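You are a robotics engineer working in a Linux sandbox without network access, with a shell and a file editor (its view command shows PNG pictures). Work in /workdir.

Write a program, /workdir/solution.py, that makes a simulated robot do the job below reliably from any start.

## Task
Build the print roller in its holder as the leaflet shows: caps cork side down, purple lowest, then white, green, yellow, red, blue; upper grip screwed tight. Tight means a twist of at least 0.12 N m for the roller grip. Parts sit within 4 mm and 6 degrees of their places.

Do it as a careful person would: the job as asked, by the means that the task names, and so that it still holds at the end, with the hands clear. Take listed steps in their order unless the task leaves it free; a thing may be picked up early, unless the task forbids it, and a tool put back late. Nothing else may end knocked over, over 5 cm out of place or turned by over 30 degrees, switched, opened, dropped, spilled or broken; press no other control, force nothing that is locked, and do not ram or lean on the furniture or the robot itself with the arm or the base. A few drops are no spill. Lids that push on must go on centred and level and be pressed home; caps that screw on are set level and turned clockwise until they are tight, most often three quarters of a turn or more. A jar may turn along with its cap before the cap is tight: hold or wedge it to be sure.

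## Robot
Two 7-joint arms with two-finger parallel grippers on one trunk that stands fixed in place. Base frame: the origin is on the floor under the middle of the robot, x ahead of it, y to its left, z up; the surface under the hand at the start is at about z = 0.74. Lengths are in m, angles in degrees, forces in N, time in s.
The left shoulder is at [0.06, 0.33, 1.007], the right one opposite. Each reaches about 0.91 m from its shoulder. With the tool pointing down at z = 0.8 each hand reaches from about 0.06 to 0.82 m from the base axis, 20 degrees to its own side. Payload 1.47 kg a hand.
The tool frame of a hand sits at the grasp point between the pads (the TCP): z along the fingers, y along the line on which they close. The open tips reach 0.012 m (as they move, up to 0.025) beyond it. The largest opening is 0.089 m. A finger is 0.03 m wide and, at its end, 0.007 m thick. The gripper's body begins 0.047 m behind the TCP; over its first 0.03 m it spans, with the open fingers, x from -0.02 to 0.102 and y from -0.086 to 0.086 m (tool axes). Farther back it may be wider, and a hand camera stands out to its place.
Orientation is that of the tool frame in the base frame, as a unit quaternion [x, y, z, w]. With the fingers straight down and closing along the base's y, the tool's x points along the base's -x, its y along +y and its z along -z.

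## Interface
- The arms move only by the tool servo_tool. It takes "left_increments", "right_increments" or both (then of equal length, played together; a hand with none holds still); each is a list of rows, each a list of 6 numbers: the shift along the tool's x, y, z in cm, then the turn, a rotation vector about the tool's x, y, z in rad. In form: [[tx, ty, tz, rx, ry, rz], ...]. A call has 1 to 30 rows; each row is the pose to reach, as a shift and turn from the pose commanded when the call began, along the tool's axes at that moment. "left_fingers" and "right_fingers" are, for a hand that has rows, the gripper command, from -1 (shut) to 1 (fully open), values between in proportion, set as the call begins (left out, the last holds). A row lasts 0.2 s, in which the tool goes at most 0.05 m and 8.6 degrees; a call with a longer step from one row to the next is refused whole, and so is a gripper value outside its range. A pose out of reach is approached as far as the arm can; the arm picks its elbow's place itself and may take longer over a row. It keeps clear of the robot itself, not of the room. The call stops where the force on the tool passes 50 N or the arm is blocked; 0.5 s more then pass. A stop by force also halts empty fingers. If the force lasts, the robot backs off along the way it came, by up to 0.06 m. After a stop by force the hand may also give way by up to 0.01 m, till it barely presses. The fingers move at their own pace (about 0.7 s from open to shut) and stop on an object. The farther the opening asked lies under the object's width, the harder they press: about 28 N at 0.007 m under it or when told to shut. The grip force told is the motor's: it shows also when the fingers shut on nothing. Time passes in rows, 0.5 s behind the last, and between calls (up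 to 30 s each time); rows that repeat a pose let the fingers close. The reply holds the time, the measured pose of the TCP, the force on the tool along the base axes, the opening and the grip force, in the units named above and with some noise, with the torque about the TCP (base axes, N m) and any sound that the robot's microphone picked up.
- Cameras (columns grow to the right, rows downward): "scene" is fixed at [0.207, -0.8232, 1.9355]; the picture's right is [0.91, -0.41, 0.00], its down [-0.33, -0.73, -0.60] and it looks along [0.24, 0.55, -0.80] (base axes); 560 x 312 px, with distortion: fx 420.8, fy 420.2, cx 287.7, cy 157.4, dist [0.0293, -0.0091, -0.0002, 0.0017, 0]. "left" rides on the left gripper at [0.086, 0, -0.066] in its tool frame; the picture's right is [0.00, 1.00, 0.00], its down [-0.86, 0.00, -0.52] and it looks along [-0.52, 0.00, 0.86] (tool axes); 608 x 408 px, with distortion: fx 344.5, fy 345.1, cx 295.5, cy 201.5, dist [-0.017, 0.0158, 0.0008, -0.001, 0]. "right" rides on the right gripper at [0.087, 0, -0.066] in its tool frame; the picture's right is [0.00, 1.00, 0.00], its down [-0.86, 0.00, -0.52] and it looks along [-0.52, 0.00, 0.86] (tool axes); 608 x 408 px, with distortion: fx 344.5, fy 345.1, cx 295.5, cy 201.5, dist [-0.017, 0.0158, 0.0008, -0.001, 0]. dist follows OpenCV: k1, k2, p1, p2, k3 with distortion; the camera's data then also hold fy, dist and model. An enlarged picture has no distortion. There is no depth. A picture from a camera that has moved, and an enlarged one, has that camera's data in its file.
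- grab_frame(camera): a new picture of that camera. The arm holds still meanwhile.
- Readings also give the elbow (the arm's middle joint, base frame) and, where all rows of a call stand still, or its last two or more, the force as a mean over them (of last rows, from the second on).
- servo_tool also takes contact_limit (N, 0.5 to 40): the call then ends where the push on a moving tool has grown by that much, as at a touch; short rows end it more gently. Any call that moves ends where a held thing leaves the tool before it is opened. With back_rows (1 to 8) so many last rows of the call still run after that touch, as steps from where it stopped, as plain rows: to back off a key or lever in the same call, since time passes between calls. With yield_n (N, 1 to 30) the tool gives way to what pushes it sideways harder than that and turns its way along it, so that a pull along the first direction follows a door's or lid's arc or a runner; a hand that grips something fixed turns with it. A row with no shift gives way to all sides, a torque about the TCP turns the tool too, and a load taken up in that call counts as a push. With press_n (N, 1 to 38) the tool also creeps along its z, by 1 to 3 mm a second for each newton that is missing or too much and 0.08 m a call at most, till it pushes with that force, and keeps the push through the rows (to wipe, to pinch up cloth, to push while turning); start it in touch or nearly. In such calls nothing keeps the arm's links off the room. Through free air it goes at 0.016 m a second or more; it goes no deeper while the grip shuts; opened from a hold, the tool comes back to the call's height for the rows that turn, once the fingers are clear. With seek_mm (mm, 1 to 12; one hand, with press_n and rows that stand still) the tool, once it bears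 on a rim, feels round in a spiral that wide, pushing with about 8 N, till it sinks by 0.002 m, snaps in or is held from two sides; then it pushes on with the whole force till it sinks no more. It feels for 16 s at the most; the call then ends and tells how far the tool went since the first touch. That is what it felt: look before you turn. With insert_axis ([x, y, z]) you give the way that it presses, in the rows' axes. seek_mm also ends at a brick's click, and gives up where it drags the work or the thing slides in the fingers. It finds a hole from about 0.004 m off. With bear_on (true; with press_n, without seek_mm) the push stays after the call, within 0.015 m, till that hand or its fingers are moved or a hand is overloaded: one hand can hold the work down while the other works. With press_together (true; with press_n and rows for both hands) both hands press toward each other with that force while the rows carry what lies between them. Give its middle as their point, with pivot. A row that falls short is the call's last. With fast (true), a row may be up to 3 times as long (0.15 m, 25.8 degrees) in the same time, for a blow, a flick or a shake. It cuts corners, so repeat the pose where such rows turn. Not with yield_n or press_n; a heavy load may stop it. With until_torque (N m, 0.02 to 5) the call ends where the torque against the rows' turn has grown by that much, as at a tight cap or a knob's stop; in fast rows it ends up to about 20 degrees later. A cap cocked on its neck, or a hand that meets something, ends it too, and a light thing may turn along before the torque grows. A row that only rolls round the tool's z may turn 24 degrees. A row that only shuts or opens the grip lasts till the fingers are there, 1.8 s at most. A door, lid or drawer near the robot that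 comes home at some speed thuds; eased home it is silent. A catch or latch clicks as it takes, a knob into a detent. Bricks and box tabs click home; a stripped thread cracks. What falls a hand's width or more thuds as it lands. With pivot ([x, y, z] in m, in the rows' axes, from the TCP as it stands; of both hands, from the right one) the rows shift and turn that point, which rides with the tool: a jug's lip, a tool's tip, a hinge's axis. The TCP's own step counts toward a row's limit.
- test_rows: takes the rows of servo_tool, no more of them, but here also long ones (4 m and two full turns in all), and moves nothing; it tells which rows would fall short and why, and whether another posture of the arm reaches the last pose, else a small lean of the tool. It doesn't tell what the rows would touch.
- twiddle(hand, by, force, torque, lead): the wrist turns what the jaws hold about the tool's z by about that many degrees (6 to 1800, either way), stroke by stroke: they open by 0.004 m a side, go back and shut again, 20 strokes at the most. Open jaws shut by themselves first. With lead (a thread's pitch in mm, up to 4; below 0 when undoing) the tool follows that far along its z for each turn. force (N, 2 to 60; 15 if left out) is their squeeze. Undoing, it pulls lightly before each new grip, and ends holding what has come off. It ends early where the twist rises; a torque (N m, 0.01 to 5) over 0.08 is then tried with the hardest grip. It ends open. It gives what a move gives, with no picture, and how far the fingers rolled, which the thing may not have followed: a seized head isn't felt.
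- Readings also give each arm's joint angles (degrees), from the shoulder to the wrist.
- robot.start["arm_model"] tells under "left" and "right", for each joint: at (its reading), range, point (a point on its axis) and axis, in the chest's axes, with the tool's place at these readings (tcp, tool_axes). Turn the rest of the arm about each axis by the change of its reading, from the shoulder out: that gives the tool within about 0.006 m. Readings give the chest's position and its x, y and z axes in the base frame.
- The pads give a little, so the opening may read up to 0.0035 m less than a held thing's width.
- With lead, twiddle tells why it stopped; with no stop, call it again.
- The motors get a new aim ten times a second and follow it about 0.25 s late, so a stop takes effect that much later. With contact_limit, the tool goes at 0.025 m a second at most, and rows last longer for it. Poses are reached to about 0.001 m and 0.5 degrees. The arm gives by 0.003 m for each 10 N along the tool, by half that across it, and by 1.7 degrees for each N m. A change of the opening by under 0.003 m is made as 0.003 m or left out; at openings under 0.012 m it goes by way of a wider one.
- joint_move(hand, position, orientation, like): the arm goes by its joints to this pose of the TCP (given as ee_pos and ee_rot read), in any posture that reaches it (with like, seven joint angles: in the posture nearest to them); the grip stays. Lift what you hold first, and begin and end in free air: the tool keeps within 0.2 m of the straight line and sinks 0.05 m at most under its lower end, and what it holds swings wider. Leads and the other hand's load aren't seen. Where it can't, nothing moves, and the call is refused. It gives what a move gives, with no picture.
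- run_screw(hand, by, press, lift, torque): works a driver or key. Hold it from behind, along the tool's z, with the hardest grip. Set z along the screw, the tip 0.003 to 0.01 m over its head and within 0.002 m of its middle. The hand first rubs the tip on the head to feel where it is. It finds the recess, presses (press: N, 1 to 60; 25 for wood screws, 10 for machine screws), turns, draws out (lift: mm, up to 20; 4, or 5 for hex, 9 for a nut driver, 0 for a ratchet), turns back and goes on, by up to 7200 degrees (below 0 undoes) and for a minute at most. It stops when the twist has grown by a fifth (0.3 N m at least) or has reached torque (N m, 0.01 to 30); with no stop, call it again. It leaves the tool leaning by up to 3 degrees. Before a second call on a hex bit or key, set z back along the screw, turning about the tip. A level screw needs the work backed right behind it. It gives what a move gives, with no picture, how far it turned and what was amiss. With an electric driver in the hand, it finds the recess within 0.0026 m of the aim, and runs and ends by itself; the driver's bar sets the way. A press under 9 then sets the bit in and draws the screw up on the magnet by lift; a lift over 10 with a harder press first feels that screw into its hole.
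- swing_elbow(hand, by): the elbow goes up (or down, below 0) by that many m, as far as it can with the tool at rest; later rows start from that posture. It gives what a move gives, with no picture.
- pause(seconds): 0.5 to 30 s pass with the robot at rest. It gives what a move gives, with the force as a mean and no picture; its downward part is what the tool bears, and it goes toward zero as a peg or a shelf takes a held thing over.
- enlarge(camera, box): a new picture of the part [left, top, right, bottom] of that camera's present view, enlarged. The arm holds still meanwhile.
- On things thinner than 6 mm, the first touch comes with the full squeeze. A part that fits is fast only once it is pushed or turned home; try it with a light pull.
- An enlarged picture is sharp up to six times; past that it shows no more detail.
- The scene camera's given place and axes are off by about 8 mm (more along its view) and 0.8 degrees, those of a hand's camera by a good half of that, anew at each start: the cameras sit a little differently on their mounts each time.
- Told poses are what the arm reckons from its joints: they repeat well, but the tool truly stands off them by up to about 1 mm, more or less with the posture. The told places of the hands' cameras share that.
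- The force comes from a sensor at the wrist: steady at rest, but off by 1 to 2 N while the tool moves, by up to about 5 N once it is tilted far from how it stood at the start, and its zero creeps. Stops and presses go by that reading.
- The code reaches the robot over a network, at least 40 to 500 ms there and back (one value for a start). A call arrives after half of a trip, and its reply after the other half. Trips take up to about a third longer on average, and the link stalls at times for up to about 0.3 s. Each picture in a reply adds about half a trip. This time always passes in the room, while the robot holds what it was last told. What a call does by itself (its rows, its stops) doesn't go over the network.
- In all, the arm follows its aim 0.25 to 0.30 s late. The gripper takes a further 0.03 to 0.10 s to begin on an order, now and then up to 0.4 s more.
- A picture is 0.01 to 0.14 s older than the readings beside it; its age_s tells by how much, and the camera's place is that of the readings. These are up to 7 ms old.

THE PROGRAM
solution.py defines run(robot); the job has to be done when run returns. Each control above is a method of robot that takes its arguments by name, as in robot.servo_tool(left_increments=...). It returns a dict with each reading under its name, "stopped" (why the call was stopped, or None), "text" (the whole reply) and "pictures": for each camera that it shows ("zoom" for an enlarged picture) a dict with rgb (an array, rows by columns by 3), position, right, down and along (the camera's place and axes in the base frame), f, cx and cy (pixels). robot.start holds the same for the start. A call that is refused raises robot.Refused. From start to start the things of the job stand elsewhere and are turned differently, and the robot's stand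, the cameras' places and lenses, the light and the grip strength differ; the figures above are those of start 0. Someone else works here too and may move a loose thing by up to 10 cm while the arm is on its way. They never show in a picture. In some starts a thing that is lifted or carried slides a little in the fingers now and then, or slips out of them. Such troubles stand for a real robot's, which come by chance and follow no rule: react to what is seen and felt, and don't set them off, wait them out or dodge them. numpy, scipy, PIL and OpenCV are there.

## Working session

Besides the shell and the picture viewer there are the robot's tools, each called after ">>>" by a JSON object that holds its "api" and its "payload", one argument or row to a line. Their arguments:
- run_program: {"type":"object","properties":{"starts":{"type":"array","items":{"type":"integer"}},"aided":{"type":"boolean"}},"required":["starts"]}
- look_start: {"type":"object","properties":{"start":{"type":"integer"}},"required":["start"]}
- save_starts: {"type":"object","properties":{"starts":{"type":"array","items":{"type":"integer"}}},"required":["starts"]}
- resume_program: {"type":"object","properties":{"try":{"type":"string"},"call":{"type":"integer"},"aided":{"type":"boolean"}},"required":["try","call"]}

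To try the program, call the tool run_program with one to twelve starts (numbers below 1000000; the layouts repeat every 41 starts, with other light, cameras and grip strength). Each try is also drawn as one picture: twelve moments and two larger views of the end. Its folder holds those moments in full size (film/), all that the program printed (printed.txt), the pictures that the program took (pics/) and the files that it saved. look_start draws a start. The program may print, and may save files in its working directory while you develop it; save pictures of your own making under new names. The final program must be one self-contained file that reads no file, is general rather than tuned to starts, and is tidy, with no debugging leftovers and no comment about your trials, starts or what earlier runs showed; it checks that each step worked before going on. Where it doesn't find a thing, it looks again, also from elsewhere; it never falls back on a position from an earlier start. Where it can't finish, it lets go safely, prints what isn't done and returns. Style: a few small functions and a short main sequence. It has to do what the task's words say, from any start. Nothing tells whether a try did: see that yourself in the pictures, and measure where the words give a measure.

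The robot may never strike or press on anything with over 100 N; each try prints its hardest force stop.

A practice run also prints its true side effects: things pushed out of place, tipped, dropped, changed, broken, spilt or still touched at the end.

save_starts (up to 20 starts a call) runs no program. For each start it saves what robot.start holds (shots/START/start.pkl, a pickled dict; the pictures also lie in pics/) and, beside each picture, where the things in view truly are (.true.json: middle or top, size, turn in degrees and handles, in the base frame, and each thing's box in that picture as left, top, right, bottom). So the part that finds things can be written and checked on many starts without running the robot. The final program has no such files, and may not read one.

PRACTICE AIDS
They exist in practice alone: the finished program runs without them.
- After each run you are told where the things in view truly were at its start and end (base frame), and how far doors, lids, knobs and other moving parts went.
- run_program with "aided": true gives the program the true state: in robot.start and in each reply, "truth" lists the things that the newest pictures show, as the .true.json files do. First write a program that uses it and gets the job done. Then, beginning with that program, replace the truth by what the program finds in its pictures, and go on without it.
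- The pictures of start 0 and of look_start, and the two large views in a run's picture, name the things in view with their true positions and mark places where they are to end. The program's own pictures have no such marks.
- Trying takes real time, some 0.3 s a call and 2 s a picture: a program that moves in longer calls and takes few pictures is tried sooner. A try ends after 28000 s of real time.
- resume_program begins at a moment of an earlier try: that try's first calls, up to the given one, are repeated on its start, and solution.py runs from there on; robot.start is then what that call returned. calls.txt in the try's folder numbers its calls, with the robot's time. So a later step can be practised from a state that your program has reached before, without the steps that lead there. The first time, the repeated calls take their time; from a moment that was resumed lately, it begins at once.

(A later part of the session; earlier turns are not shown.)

>>> {"api": "run_program", "payload": {
  "starts": [33,74,40,1]
}}

```text
start 33: the program ran to its end; ended at 444 s after 234 calls; force stops 5, the hardest at 71 N; side effects: roll core is still touched; picture: runs/047_start33/film.png
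truly, at the start (base frame, m): roller axle middle [0.724, 0.205, 0.763], turned -180.0 degrees; roller core middle [0.538, -0.16, 0.804], turned 82.0 degrees; violet print cap middle [0.667, -0.323, 0.746], turned 2.0 degrees; cork ring middle [0.739, -0.185, 0.744], turned 7.0 degrees; white print cap middle [0.489, 0.211, 0.746], turned 97.0 degrees; cork ring middle [0.794, 0.4, 0.744], turned 133.0 degrees; green print cap middle [0.765, -0.327, 0.746], turned -61.0 degrees; cork ring middle [0.726, -0.051, 0.744], turned -93.0 degrees; yellow print cap middle [0.602, 0.277, 0.746], turned 159.0 degrees; cork ring middle [0.587, 0.091, 0.744], turned 146.0 degrees; red print cap middle [0.796, 0.107, 0.746], turned 46.0 degrees; cork ring middle [0.728, 0.146, 0.744], turned 9.0 degrees; blue print cap middle [0.625, -0.083, 0.746], turned -85.0 degrees; end disc middle [0.87, 0.43, 0.744], turned 11.0 degrees; roller grip middle [0.853, -0.271, 0.751], turned 16.0 degrees; axle rest middle [0.704, 0.205, 0.749], turned -90.0 degrees
truly, at the end (base frame, m): roller axle middle [0.46, 0.316, 0.825], turned 84.0 degrees; roller core middle [0.487, 0.309, 0.814], turned -105.0 degrees; violet print cap middle [0.667, -0.323, 0.746], turned 2.0 degrees; cork ring middle [0.739, -0.185, 0.744], turned 7.0 degrees; white print cap middle [0.489, 0.211, 0.746], turned 97.0 degrees; cork ring middle [0.794, 0.4, 0.744], turned 133.0 degrees; green print cap middle [0.771, -0.273, 0.746], turned -62.0 degrees; cork ring middle [0.726, -0.051, 0.744], turned -93.0 degrees; yellow print cap middle [0.602, 0.277, 0.746], turned 158.0 degrees; cork ring middle [0.587, 0.091, 0.744], turned 146.0 degrees; red print cap middle [0.796, 0.107, 0.746], turned 46.0 degrees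; cork ring middle [0.728, 0.146, 0.744], turned 9.0 degrees; blue print cap middle [0.625, -0.083, 0.746], turned -85.0 degrees; end disc middle [0.87, 0.43, 0.744], turned 11.0 degrees; roller grip middle [0.58, 0.285, 0.773], turned -105.0 degrees; axle rest middle [0.706, 0.214, 0.749], turned -96.0 degrees
[175] Setback: the axle does not show in its place.
[177] Setback: the left arm was stopped on its way: stopped (left hand): the force on the tool passed its limit at 50 N (the readings are from after the stop); the commanded pose is now the measured one.
[179] Setback: the left arm was stopped on its way: stopped (left hand): the force on the tool passed its limit at 71 N (the readings are from after the stop); the commanded pose is now the measured one.
[181] Setback: the left arm was stopped on its way: stopped (left hand): the force on the tool passed its limit at 53 N (the readings are from after the stop); the commanded pose is now the measured one.
[183] Setback: the left arm was stopped on its way: stopped (left hand): the force on the tool passed its limit at 54 N (the readings are from after the stop); the commanded pose is now the measured one.
[226] Setback: the left arm was stopped on its way: stopped (left hand): the force on the tool passed its limit at 50 N (the readings are from after the stop); the commanded pose is now the measured one.
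[229] The arms stay where they are: the upper grip is not in the fingers.
[229] Not done: putting the upper grip on, tightening the upper grip.

start 74: the program ran to its end; ended at 570 s after 281 calls; force stops 0; side effects: none; picture: runs/047_start74/film.png
truly, at the start (base frame, m): roller axle middle [0.724, 0.205, 0.763], turned -180.0 degrees; roller core middle [0.538, -0.16, 0.804], turned 82.0 degrees; violet print cap middle [0.667, -0.323, 0.746], turned 2.0 degrees; cork ring middle [0.739, -0.185, 0.744], turned 7.0 degrees; white print cap middle [0.489, 0.211, 0.746], turned 97.0 degrees; cork ring middle [0.794, 0.4, 0.744], turned 133.0 degrees; green print cap middle [0.765, -0.327, 0.746], turned -61.0 degrees; cork ring middle [0.726, -0.051, 0.744], turned -93.0 degrees; yellow print cap middle [0.602, 0.277, 0.746], turned 159.0 degrees; cork ring middle [0.587, 0.091, 0.744], turned 146.0 degrees; red print cap middle [0.796, 0.107, 0.746], turned 46.0 degrees; cork ring middle [0.728, 0.146, 0.744], turned 9.0 degrees; blue print cap middle [0.625, -0.083, 0.746], turned -85.0 degrees; end disc middle [0.87, 0.43, 0.744], turned 11.0 degrees; roller grip middle [0.853, -0.271, 0.751], turned 16.0 degrees; white bottle cap middle [0.659, -0.469, 0.746], turned 77.0 degrees
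truly, at the end (base frame, m): roller axle middle [0.689, 0.055, 0.853], turned -34.0 degrees; roller core middle [0.689, 0.055, 0.882], turned 145.0 degrees; violet print cap middle [0.667, -0.323, 0.746], turned 2.0 degrees; cork ring middle [0.739, -0.185, 0.744], turned 7.0 degrees; white print cap middle [0.489, 0.211, 0.746], turned 97.0 degrees; cork ring middle [0.794, 0.4, 0.744], turned 133.0 degrees; green print cap middle [0.765, -0.327, 0.746], turned -61.0 degrees; cork ring middle [0.726, -0.051, 0.744], turned -93.0 degrees; yellow print cap middle [0.602, 0.277, 0.746], turned 159.0 degrees; cork ring middle [0.587, 0.091, 0.744], turned 146.0 degrees; red print cap middle [0.796, 0.107, 0.746], turned 46.0 degrees; cork ring middle [0.728, 0.146, 0.744], turned 9.0 degrees; blue print cap middle [0.625, -0.083, 0.746], turned -85.0 degrees; end disc middle [0.87, 0.43, 0.744], turned 11.0 degrees; roller grip middle [0.689, 0.055, 0.982], turned -74.0 degrees
[278] The roller is built and its upper grip is tight.

start 40: the program ran to its end; ended at 395 s after 216 calls; force stops 0; side effects: none; picture: runs/047_start40/film.png
truly, at the start (base frame, m): roller axle middle [0.658, 0.169, 0.763], turned -179.0 degrees; roller core middle [0.612, 0.084, 0.804], turned -23.0 degrees; violet print cap middle [0.696, -0.171, 0.746], turned -156.0 degrees; cork ring middle [0.795, 0.09, 0.744], turned -83.0 degrees; white print cap middle [0.486, 0.043, 0.746], turned -41.0 degrees; cork ring middle [0.803, 0.311, 0.744], turned -152.0 degrees; green print cap middle [0.628, -0.37, 0.746], turned -8.0 degrees; cork ring middle [0.725, -0.029, 0.744], turned -168.0 degrees; yellow print cap middle [0.697, 0.267, 0.746], turned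 -153.0 degrees; cork ring middle [0.473, 0.188, 0.744], turned -64.0 degrees; red print cap middle [0.705, 0.476, 0.746], turned 57.0 degrees; cork ring middle [0.549, -0.167, 0.744], turned 180.0 degrees; blue print cap middle [0.723, -0.39, 0.746], turned -38.0 degrees; end disc middle [0.733, 0.031, 0.744], turned -19.0 degrees; roller grip middle [0.767, -0.3, 0.751], turned -8.0 degrees; axle rest middle [0.638, 0.168, 0.749], turned -89.0 degrees
truly, at the end (base frame, m): roller axle middle [0.639, 0.005, 0.853], turned 30.0 degrees; roller core middle [0.638, 0.005, 0.882], turned 29.0 degrees; violet print cap middle [0.696, -0.171, 0.746], turned -156.0 degrees; cork ring middle [0.795, 0.09, 0.744], turned -83.0 degrees; white print cap middle [0.486, 0.043, 0.746], turned -41.0 degrees; cork ring middle [0.803, 0.311, 0.744], turned -152.0 degrees; green print cap middle [0.628, -0.37, 0.746], turned -8.0 degrees; cork ring middle [0.725, -0.029, 0.744], turned -168.0 degrees; yellow print cap middle [0.697, 0.267, 0.746], turned -153.0 degrees; cork ring middle [0.695, 0.012, 0.744], turned -133.0 degrees; red print cap middle [0.705, 0.476, 0.746], turned 57.0 degrees; cork ring middle [0.638, 0.006, 0.83], turned -173.0 degrees; blue print cap middle [0.723, -0.39, 0.746], turned -38.0 degrees; end disc middle [0.733, 0.031, 0.744], turned -19.0 degrees; roller grip middle [0.767, -0.3, 0.751], turned -8.0 degrees
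[123] Setback: test drop 0.028 -90.
[157] Setback: the cork ring is not in the fingers.
[214] The roller is built and its upper grip is tight.

start 1: the program ran to its end; ended at 609 s after 301 calls; force stops 0; side effects: none; picture: runs/047_start1/film.png
truly, at the start (base frame, m): roller axle middle [0.621, 0.208, 0.763], turned -176.0 degrees; roller core middle [0.508, -0.223, 0.804], turned 17.0 degrees; violet print cap middle [0.489, -0.372, 0.746], turned 13.0 degrees; cork ring middle [0.708, 0.017, 0.744], turned 104.0 degrees; white print cap middle [0.565, 0.29, 0.746], turned -165.0 degrees; cork ring middle [0.754, 0.389, 0.744], turned 171.0 degrees; green print cap middle [0.734, -0.197, 0.746], turned -101.0 degrees; cork ring middle [0.743, -0.114, 0.744], turned 143.0 degrees; yellow print cap middle [0.498, 0.127, 0.746], turned 134.0 degrees; cork ring middle [0.737, 0.283, 0.744], turned 42.0 degrees; red print cap middle [0.691, 0.099, 0.746], turned -165.0 degrees; cork ring middle [0.61, -0.092, 0.744], turned 49.0 degrees; blue print cap middle [0.523, -0.043, 0.746], turned -113.0 degrees; end disc middle [0.646, 0.393, 0.744], turned 13.0 degrees; roller grip middle [0.647, -0.169, 0.751], turned -27.0 degrees; axle rest middle [0.601, 0.207, 0.749], turned -86.0 degrees
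truly, at the end (base frame, m): roller axle middle [0.589, 0.056, 0.853], turned -31.0 degrees; roller core middle [0.589, 0.055, 0.882], turned 41.0 degrees; violet print cap middle [0.489, -0.372, 0.746], turned 13.0 degrees; cork ring middle [0.708, 0.017, 0.744], turned 104.0 degrees; white print cap middle [0.565, 0.29, 0.746], turned -165.0 degrees; cork ring middle [0.754, 0.389, 0.744], turned 171.0 degrees; green print cap middle [0.734, -0.197, 0.746], turned -101.0 degrees; cork ring middle [0.743, -0.114, 0.744], turned 143.0 degrees; yellow print cap middle [0.498, 0.127, 0.746], turned 134.0 degrees; cork ring middle [0.737, 0.283, 0.744], turned 42.0 degrees; red print cap middle [0.646, 0.063, 0.75], turned -165.0 degrees; cork ring middle [0.61, -0.092, 0.744], turned 49.0 degrees; blue print cap middle [0.523, -0.043, 0.746], turned -113.0 degrees; end disc middle [0.646, 0.393, 0.744], turned 13.0 degrees; roller grip middle [0.647, -0.169, 0.751], turned -27.0 degrees
[124] Setback: test drop 0.040 -105.
[158] Setback: the red cap had to be drawn out of a tight spot.
[192] Setback: the red cap had to be drawn out of a tight spot.
[226] Setback: the red cap had to be drawn out of a tight spot.
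[260] Setback: the red cap had to be drawn out of a tight spot.
[294] Setback: the red cap had to be drawn out of a tight spot.
[300] Not done: putting the red cap on, tightening the upper grip.
```

```bash
cd /workdir; awk '/== upper/,0' runs/047_start33/trace.txt | cut -c1-230 | head -60; echo; awk '/== upper/,0' runs/047_start74/trace.txt | cut -c1-200; echo; awk '/test drop/,0' runs/047_start1/trace.txt | cut -c1-200 | head -24;  echo; awk '/test drop/,0' runs/047_start40/trace.txt | cut -c1-200 | head -24
```

```text
== upper grip at call 104
   fit find_hole #106 share 0.98 [-0.6 -0.2  0.5 -0.  -0.1  0. ]
   fit find_hole #106 share 0.92 [ 0.  0. -0. -0.  0. -0.]
find_hole [104-106] t=202 cpu=0.1 16.503886324082185
plan_pick [106-106] t=202 cpu=0.1 ('upper grip', None)
plan_pick [106-106] t=202 cpu=0.1 ('upper grip', None)
plan_pick [106-106] t=202 cpu=0.1 ('upper grip', ('right', 'az 17 lean 30', array([ -0.2,  54.8,   5. ,  69.7,   7.4,  26.7, -20.7])))
   fit pick #111 share 1.00 [-0.1 -0.2  0.8 -0.1  0.1  0. ]
pick [106-115] t=215 cpu=0.2 (array([ 852.6, -271.7,  752.3]), 'opening 25.2')
   fit see_held #117 share 0.87 [-0.1  0.2 -0.1  0.2 -0.1  0.3]
   fit see_held #117 share 0.87 [-0.1  0.2 -0.1  0.1 -0.1  0.3]
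   fit see_held #117 share 0.86 [-0.1  0.2 -0.1  0.1 -0.1  0.3]
  ! 119 servo_tool stopped in row 7 (right hand): the force on the tool changed by as much as was asked; the  []
set_down [115-121] t=226 cpu=0.2 [ 460. -120.  751.]
   fit find_hole #128 share 1.00 [-0.2 -0.   0.5  0.  -0.1 -0. ]
   fit find_hole #128 share 1.00 [ 0.  0.  0. -0.  0.  0.]
find_hole [121-128] t=250 cpu=0.4 27.788107083897874
plan_pick [128-128] t=250 cpu=0.6 ('upper grip', None)
plan_pick [128-128] t=250 cpu=1.1 ('upper grip', ('right', 'az 28 lean -25', array([ 22.8,  26.1,   5.6, 105. ,  -2.3,  74.1,   1.8])))
   fit pick #133 share 1.00 [ 0.7  0.6  0.5 -0.1  0.2 -0. ]
pick [128-137] t=265 cpu=0.2 (array([ 461.3, -118.8,  751.9]), 'opening 25.2')
   fit see_held #143 share 0.91 [ 0.1  0.2  0.1  0.   0.1 -0.2]
   fit see_held #143 share 0.91 [ 0.1  0.2  0.1  0.   0.1 -0.2]
   fit see_held #143 share 0.91 [ 0.1  0.2  0.1  0.   0.1 -0.2]
  ! 145 servo_tool stopped in row 7 (right hand): the force on the tool changed by as much as was asked; the  []
set_down [137-147] t=291 cpu=0.4 [520.  -60.  775.1]
   fit find_hole #151 share 0.58 [ 0.1 -0.  -0.   0.   0.   0.3]
   fit find_hole #151 share 0.02 [ 0.  0. -0. -0.  0. -0.]
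find_hole [147-151] t=296 cpu=0.2 -29.72348193644875
plan_pick [151-151] t=296 cpu=1.9 ('upper grip', ('left', 'az -59 lean 12', array([ 29.3,  23.6,   9.6, 113. ,   1. ,  32.6, -22.4])))
   fit pick #155 share 1.00 [ 0.2 -0.4  0.5 -0.1 -0.  -0. ]
pick [151-159] t=312 cpu=0.2 (array([521. , -59.7, 775.5]), 'opening 22.0')
   fit see_held #162 share 0.82 [-0.5  0.6 -1.  -0.1 -0.1 -0.3]
   fit see_held #162 share 0.82 [-0.5  0.6 -1.  -0.1 -0.1 -0.3]
   fit see_held #162 share 0.56 [-0.4  0.7 -0.5  0.2 -1.3 -0.8]
   fit see_base #162 share 0.65 [ 0.2 -0.   0.  -0.1  0.4  0. ]
line_up [159-164] t=318 cpu=0.3 (0, 'az 20 lean 11', array([ 26.2,  38.4,   1.2,  59.8, -10. ,  74.3,  49.1]), array([-0.2,  0.2, -0.3,  0.1,  0.3, -0.1]), 'z 999.2')
Arm.weigh [164-165] t=319 cpu=0.0 0.1
lower [165-166] t=321 cpu=0.0 (True, array([ 0.1, -0.2,  2.3]), 'z 992.5', 'lag 2.1')
Arm.weigh [168-169] t=329 cpu=0.0 0.6
Arm.weigh [170-171] t=332 cpu=0.0 0.3
start_thread [164-171] t=332 cpu=0.0 False
   fit see_held #175 share 0.63 [0.3 0.  0.6 0.6 0.3 0. ]
   fit see_held #175 share 0.64 [0.3 0.  0.6 0.6 0.3 0.1]
   fit see_held #175 share 0.61 [0.2 0.  0.4 0.6 1.1 0. ]
   fit see_base #175 share 0.30 [ 0.3  0.4 -0.  -0.7  0.5 -0. ]
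line_up [171-175] RAISED Trouble('the axle does not show in its place')
Setback: the axle does not show in its place.
  ! 177 joint_move stopped (left hand): the force on the tool passed its limit at 50 N (the readings are from []
set_down [176-177] RAISED Trouble('the left arm was stopped on its way: stopped (left hand): the force on the tool passed its limit at 50 N (the readings are from after the stop); the commanded pose is now the measured one')
Setback: the left arm was stopped on its way: stopped (left hand): the force on the tool passed its limit at 50 N (the readings are from after the stop); the commanded pose is now the measured one.
  ! 179 joint_move stopped (left hand): the force on the tool passed its limit at 71 N (the readings are from []
set_down [178-179] RAISED Trouble('the left arm was stopped on its way: stopped (left hand): the force on the tool passed its limit at 71 N (the readings are from after the stop); the commanded pose is now the measured one')
Setback: the left arm was stopped on its way: stopped (left hand): the force on the tool passed its limit at 71 N (the readings are from after the stop); the commanded pose is now the measured one.
  ! 181 joint_move stopped (left hand): the force on the tool passed its limit at 53 N (the readings are from []
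set_down [180-181] RAISED Trouble('the left arm was stopped on its way: stopped (left hand): the force on the tool passed its limit at 53 N (the readings are from after the stop); the commanded pose is now the measured one')
Setback: the left arm was stopped on its way: stopped (left hand): the force on the tool passed its limit at 53 N (the readings are from after the stop); the commanded pose is now the measured one.
  ! 183 joint_move stopped (left hand): the force on the tool passed its limit at 54 N (the readings are from []
set_down [182-183] RAISED Trouble('the left arm was stopped on its way: stopped (left hand): the force on the tool passed its limit at 54 N (the readings are from after the stop); the commanded pose is now the measured one')
Setback: the left arm was stopped on its way: stopped (left hand): the force on the tool passed its limit at 54 N (the readings are from after the stop); the commanded pose is now the measured one.

== upper grip at call 96
   fit find_hole #98 share 0.98 [-0.7 -0.3  0.4  0.  -0.1 -0. ]
   fit find_hole #98 share 0.92 [ 0. -0. -0.  0. -0.  0.]
find_hole [96-98] t=187 cpu=0.2 16.57525081317946
plan_pick [98-98] t=187 cpu=0.1 ('upper grip', None)
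plan_pick [98-98] t=187 cpu=0.1 ('upper grip', None)
plan_pick [98-98] t=187 cpu=0.1 ('upper grip', ('right', 'az 17 lean 30', array([ -0.2,  54.9,   5. ,  69.4,   7.4,  26.8, -20.7])))
   fit pick #103 share 0.99 [ 0.1  0.1  0.7 -0.1  0.1  0. ]
pick [98-107] t=201 cpu=0.2 (array([ 853. , -271.2,  752.1]), 'opening 25.3')
   fit see_held #109 share 0.85 [-0.3  0.3 -0.4 -0.5  0.1  0.1]
   fit see_held #109 share 0.85 [-0.3  0.3 -0.4 -0.5  0.1  0.1]
   fit see_held #109 share 0.85 [-0.3  0.3 -0.4 -0.5  0.1  0.1]
  ! 111 servo_tool stopped in row 7 (right hand): the force on the tool changed by as much as was asked; the  []
set_down [107-113] t=213 cpu=0.2 [ 460. -120.  751.]
   fit find_hole #120 share 0.96 [-0.2 -0.3  0.4  0.  -0.1 -0.2]
   fit find_hole #120 share 0.83 [ 0. -0. -0. -0. -0.  0.]
find_hole [113-120] t=242 cpu=0.5 27.739402387265745
plan_pick [120-120] t=242 cpu=0.6 ('upper grip', None)
plan_pick [120-120] t=242 cpu=1.1 ('upper grip', ('right', 'az 28 lean -25', array([ 22.8,  26.1,   5.6, 104.9,  -2.3,  74.1,   1.8])))
   fit pick #125 share 0.99 [ 0.7  0.3  0.5 -0.   0.1 -0. ]
pick [120-129] t=259 cpu=0.2 (array([ 461.1, -119.1,  751.9]), 'opening 25.3')
   fit see_held #135 share 0.95 [ 0.1  0.3  0.4  0.2  0.1 -0. ]
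   fit see_held #135 share 0.95 [ 0.1  0.3  0.4  0.2  0.1 -0. ]
   fit see_held #135 share 0.95 [ 0.1  0.3  0.4  0.2  0.1 -0. ]
  ! 137 servo_tool stopped in row 8 (right hand): the force on the tool changed by as much as was asked; the  []
set_down [129-139] t=286 cpu=0.3 [520.  -60.  775.1]
   fit find_hole #143 share 0.58 [ 0.   0.1 -0.  -0.   0.   0.1]
   fit find_hole #143 share 0.00 [-0.  0. -0. -0. -0. -0.]
find_hole [139-143] t=291 cpu=0.2 4.00740275102552
plan_pick [143-143] t=291 cpu=1.9 ('upper grip', ('left', 'az -60 lean 12', array([ 29.2,  23.5,   9.6, 113.1,   1.2,  32.5, -22.8])))
   fit pick #147 share 1.00 [ 0.2 -0.2  0.5  0.  -0.  -0.1]
pick [143-151] t=308 cpu=0.2 (array([520.8, -60. , 775.5]), 'opening 22.1')
   fit see_held #154 share 0.72 [-0.3  0.1 -0.5  0.2 -0.1 -0.1]
   fit see_held #154 share 0.72 [-0.3  0.1 -0.5  0.2 -0.1 -0.1]
   fit see_held #154 share 0.64 [-0.4 -0.4 -1.1  0.2  2.4  1.5]
   fit see_base #154 share 0.46 [ 0.3 -0.   0.   0.   0.5 -0. ]
line_up [151-156] t=315 cpu=0.3 (0, 'az 20 lean 12', array([27. , 38.6, -0.4, 59.7, -8.9, 74. , 48.3]), array([ 0. ,  0.1, -0.2,  0.3,  0.1, -0. ]), 'z 999.1')
Arm.weigh [156-157] t=317 cpu=0.0 0.7
lower [157-158] t=319 cpu=0.0 (True, array([-0.2,  0.4,  2.3]), 'z 992.2', 'lag 1.8')
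Arm.weigh [160-161] t=327 cpu=0.0 1.1
Arm.weigh [162-163] t=330 cpu=0.0 1.5
  ! 164 servo_tool stopped in row 11 (left hand): the force on the tool changed by as much as was asked; the  []
stroke [164-168] t=342 cpu=0.0 (False, array([689.5,  59.9, 992.4]), 'az -80 lean 12', array([  8.5,  43.5,  21.7,  54.6,  -5. ,  77.6, -55.6]), array([-1.2, -0.4, -0.2]), 22.1)
stroke [168-172] t=351 cpu=0.0 (False, array([689.2,  60.2, 991.9]), 'az -80 lean 12', array([  8.4,  43.1,  21.5,  55.3,  -4.7,  77.2, -55.7]), array([-0.5, -0.3, -0.3]), 22.1)
stroke [172-176] t=360 cpu=0.0 (False, array([689. ,  59.9, 991.8]), 'az -80 lean 12', array([  8.5,  43. ,  21.3,  55.6,  -4.5,  76.9, -55.9]), array([-0.6,  0. , -0.1]), 22.1)
stroke [176-180] t=370 cpu=0.0 (False, array([689.9,  60.2, 991.5]), 'az -80 lean 12', array([  8.8,  43.5,  21. ,  54.6,  -4.4,  77.6, -55.6]), array([-0.9,  0.3, -0.1]), 22.1)
stroke [180-184] t=378 cpu=0.0 (False, array([689.8,  59.9, 991.5]), 'az -80 lean 12', array([  9. ,  43.5,  20.8,  54.6,  -4.4,  77.6, -55.9]), array([-1. , -0.6, -0.5]), 22.1)
stroke [184-188] t=387 cpu=0.0 (False, array([689.6,  60.1, 991.8]), 'az -81 lean 12', array([  8.9,  43.4,  20.7,  54.7,  -4.2,  77.5, -56.2]), array([-0.8, -0.1, -0.3]), 22.1)
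screw [164-189] t=388 cpu=0.1 (False, array([689.6,  60.2, 991.9]), np.float64(-56.2))
start_thread [156-189] t=388 cpu=0.1 True
   fit rise_of #193 share 0.26 [-0.1  0.3 -0.1  0.  -0.2 -2.6]
   fit rise_of #193 share 0.89 [-1.   0.3  0.4  0.2 -0.3 -1.1]
rise_of [191-193] t=394 cpu=0.2 ('upper grip', np.float64(3.4))
stroke [196-200] t=411 cpu=0.0 (False, array([687.4,  60.6, 990.5]), 'az -79 lean 12', array([  9.6,  41.2,  18.3,  58.4,  -2. ,  75. , -56.1]), array([ 0. ,  0.5, -0.2]), 22.1)
stroke [200-204] t=420 cpu=0.0 (False, array([687.8,  60.5, 991.1]), 'az -79 lean 12', array([  9.8,  41.7,  18.3,  57.3,  -2.1,  75.8, -55.9]), array([ 0.4,  0.4, -0.4]), 22.1)
stroke [204-208] t=428 cpu=0.0 (False, array([687.7,  60.4, 990.8]), 'az -79 lean 12', array([  9.7,  41.7,  18.4,  57.3,  -2.2,  75.8, -55.9]), array([ 0.1,  0.4, -0.4]), 22.1)
stroke [208-212] t=438 cpu=0.0 (False, array([687.7,  60.5, 990.8]), 'az -79 lean 12', array([  9.7,  41.6,  18.5,  57.6,  -2.3,  75.6, -55.9]), array([ 0. ,  0.4, -0.4]), 22.1)
stroke [212-216] t=446 cpu=0.0 (False, array([687.7,  60.5, 991. ]), 'az -79 lean 12', array([  9.5,  41.4,  18.6,  57.9,  -2.2,  75.3, -55.9]), array([ 0. ,  0. , -0.4]), 22.1)
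stroke [216-220] t=455 cpu=0.0 (False, array([687.9,  60.4, 990.7]), 'az -79 lean 12', array([  9.7,  41.8,  18.6,  57.2,  -2.4,  75.8, -55.6]), array([-0.4,  0.2,  0.1]), 22.1)
stroke [220-224] t=464 cpu=0.0 (False, array([687.8,  60.1, 990.6]), 'az -79 lean 12', array([  9.6,  41.8,  18.7,  57.4,  -2.4,  75.7, -55.8]), array([-0.2,  0.6, -0.2]), 22.1)
stroke [224-228] t=472 cpu=0.0 (False, array([688. ,  60.3, 990.9]), 'az -79 lean 12', array([  9.7,  42. ,  18.7,  56.9,  -2.5,  76. , -55.6]), array([-0.7,  0.4, -0.3]), 22.1)
stroke [228-232] t=480 cpu=0.0 (False, array([688.2,  60.2, 990.5]), 'az -80 lean 12', array([  9.6,  42.1,  18.8,  56.8,  -2.6,  76.1, -55.9]), array([-0.6,  0.4, -0.1]), 22.1)
stroke [232-236] t=489 cpu=0.0 (False, array([688.3,  60. , 990.4]), 'az -79 lean 12', array([  9.6,  42. ,  18.9,  57. ,  -2.6,  76. , -55.7]), array([ 0.6, -0.1, -0.2]), 22.1)
stroke [236-240] t=497 cpu=0.0 (False, array([688. ,  59.6, 990.3]), 'az -79 lean 12', array([  9.5,  42. ,  18.9,  57.1,  -2.5,  75.8, -55.6]), array([-0.5,  0.3, -0.2]), 22.1)
stroke [240-244] t=506 cpu=0.0 (False, array([688.2,  59.7, 990.3]), 'az -79 lean 12', array([  9.6,  42.1,  18.9,  56.8,  -2.7,  76. , -55.7]), array([-0.5, -0.3, -0.4]), 22.1)
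screw [196-245] t=507 cpu=0.2 (False, array([688.2,  59.6, 990.3]), np.float64(-55.6))
stroke [245-249] t=516 cpu=0.0 (False, array([688.3,  59.8, 990.3]), 'az -79 lean 12', array([  9.6,  42.1,  18.9,  56.8,  -2.7,  76. , -55.5]), array([-0.3,  0.4, -0.4]), 22.1)
stroke [249-253] t=524 cpu=0.0 (False, array([688.6,  59.7, 990.6]), 'az -80 lean 12', array([  9.7,  42.5,  19. ,  56.2,  -2.8,  76.4, -55.7]), array([-0.4,  0.2, -0.3]), 22.1)
stroke [253-257] t=533 cpu=0.0 (False, array([688.2,  59.3, 989.8]), 'az -79 lean 12', array([  9.5,  42.2,  19.1,  56.8,  -2.7,  76. , -55.7]), array([-0.1,  0.3, -0.1]), 22.1)
stroke [257-261] t=541 cpu=0.0 (False, array([688.7,  59.7, 989.9]), 'az -79 lean 12', array([  9.6,  42.4,  19. ,  56.5,  -2.8,  76.2, -55.5]), array([-0.5,  0.4, -0.2]), 22.1)
  ! 265 servo_tool stopped in row 6 (left hand): the torque grew by the amount asked; the commanded pose is n []
stroke [261-265] t=550 cpu=0.0 (True, array([686. ,  58.3, 990.3]), 'az -47 lean 12', array([ 13.9,  35.3,  12.3,  67.9,  -2.5,  66.5, -22.5]), array([ 0.2,  0.5, -0.3]), 22.4)
screw [245-266] t=551 cpu=0.1 (True, array([686. ,  58.4, 990.3]), np.float64(-22.4))
  ! 268 servo_tool stopped in row 3 (left hand): the torque grew by the amount asked; the commanded pose is n []
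   fit rise_of #272 share 0.19 [ 0.  -0.2  0.1  0.   0.1  0.5]
   fit rise_of #272 share 0.94 [ 0.2 -0.1 -3.4  0.  -0.  -0.9]
rise_of [270-272] t=559 cpu=0.1 ('upper grip', np.float64(0.1))
tighten [193-272] t=559 cpu=0.5 
The roller is built and its upper grip is tight.

Setback: test drop 0.040 -105.
   fit rise_of #130 share 0.97 [-0.4  0.6 -0.3 -0.   0.   0.2]
   fit rise_of #130 share 0.30 [-1.2  0.3 -2.8 -0.1 -0.5 -0.6]
rise_of [128-130] t=269 cpu=0.2 ('red cap', None)
   fit examine #151 share 0.43 [-1.  -0.2 -0.1 -0.   0.   1.7]
Bench.examine [149-151] t=304 cpu=2.4 ('red cap', True, array([646.4,  63.1, 750.7]), 11)
Bench.survey [130-151] t=304 cpu=8.8 axle r(0.602,0.206|0.749) red ca(0.646,0.063|0.751) foot [ 790. -620.] [810. 270.] wall 0.616
== red cap at call 151
plan_pick [151-151] t=304 cpu=0.0 ('red cap', None)
plan_pick [151-151] t=304 cpu=0.0 ('red cap', None)
plan_pick [151-151] t=304 cpu=0.0 ('red cap', None)
plan_pick [151-151] t=304 cpu=0.0 ('red cap', None)
  ! 155 servo_tool stopped in row 14 (left hand): the force on the tool changed by as much as was asked; the  []
drag [151-158] t=329 cpu=1.0 (True, array([646.4,  63.1, 750.7]))
Setback: the red cap had to be drawn out of a tight spot.
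   fit rise_of #164 share 0.97 [ -0.1   0.1  -0.   -0.   -0.  -13.1]
   fit rise_of #164 share 0.29 [-0.9 -0.7 -2.5  0.1 -0.2  4.9]
rise_of [162-164] t=339 cpu=0.2 ('red cap', None)
   fit examine #185 share 0.45 [-0.7 -0.3 -0.   0.   0.   0.2]
Bench.examine [183-185] t=373 cpu=1.9 ('red cap', True, array([646.3,  62.8, 750.6]), 11)
Bench.survey [164-185] t=373 cpu=7.4 axle r(0.602,0.206|0.749) red ca(0.646,0.063|0.751) foot [ 790. -620.] [810. 270.] wall 0.616
== red cap at call 185
plan_pick [185-185] t=373 cpu=0.0 ('red cap', None)
plan_pick [185-185] t=373 cpu=0.0 ('red cap', None)

Setback: test drop 0.028 -90.
   fit rise_of #129 share 0.98 [-0.   0.2  0.3  0.1 -0.1 -0.1]
   fit rise_of #129 share 0.32 [-2.6 -1.8 -5.7  0.3 -0.6 -0.4]
rise_of [127-129] t=252 cpu=0.2 ('cork ring', None)
   fit examine #150 share 0.99 [-0.3 -0.2  0.1  0.  -0.   0. ]
Bench.examine [148-150] t=280 cpu=2.4 ('cork ring', True, array([ 546.7, -167.1,  744.1]), 0)
Bench.survey [129-150] t=280 cpu=9.5 axle r(0.635,0.167|0.749) cork r(0.547,-0.167|0.744) foot [ 840. -660.] [850. 230.] wall 0.568
== cork ring at call 150
plan_pick [150-150] t=280 cpu=0.1 ('cork ring', ('right', 'az 15 lean 40', array([ 20.8,  13.1,   2.2, 153.3,  12.3, -26.7,  -5.2])))
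   fit pick #153 share 0.85 [-0.1  0.1  0.3  0.   0.  -0.1]
pick [150-157] RAISED Trouble('the cork ring is not in the fingers')
Setback: the cork ring is not in the fingers.
   fit rise_of #163 share 0.97 [-0.3 -0.7  0.8 -0.2 -0.  -0.1]
   fit rise_of #163 share 0.23 [-2.5  1.5 -5.1 -0.3 -0.5  0.4]
rise_of [161-163] t=302 cpu=0.1 ('cork ring', None)
   fit examine #185 share 0.99 [-0.1 -0.   0.4  0.1 -0.1 -0. ]
Bench.examine [183-185] t=336 cpu=2.3 ('cork ring', True, array([ 472.2, -197.5,  744.4]), 0)
Bench.survey [163-185] t=336 cpu=9.4 axle r(0.635,0.167|0.749) cork r(0.472,-0.197|0.744) foot [ 840. -660.] [850. 230.] wall 0.568
== cork ring at call 185
plan_pick [185-185] t=336 cpu=0.2 ('cork ring', ('right', 'az 15 lean 40', array([ 17.5,   3.8,   4.7, 168.9,   9. , -32.8,  -2.3])))
   fit pick #190 share 0.85 [ 0.2 -0.1  0.2  0.   0.   0. ]
pick [185-194] t=354 cpu=0.2 (array([ 471.8, -198.8,  744.6]), 'opening 30.0')
   fit see_held #198 share 0.98 [ 0.3  0.  -0.2 -0.  -0.9  0.1]
   fit see_held #198 share 0.98 [ 0.3  0.  -0.2 -0.  -0.9  0.1]
```

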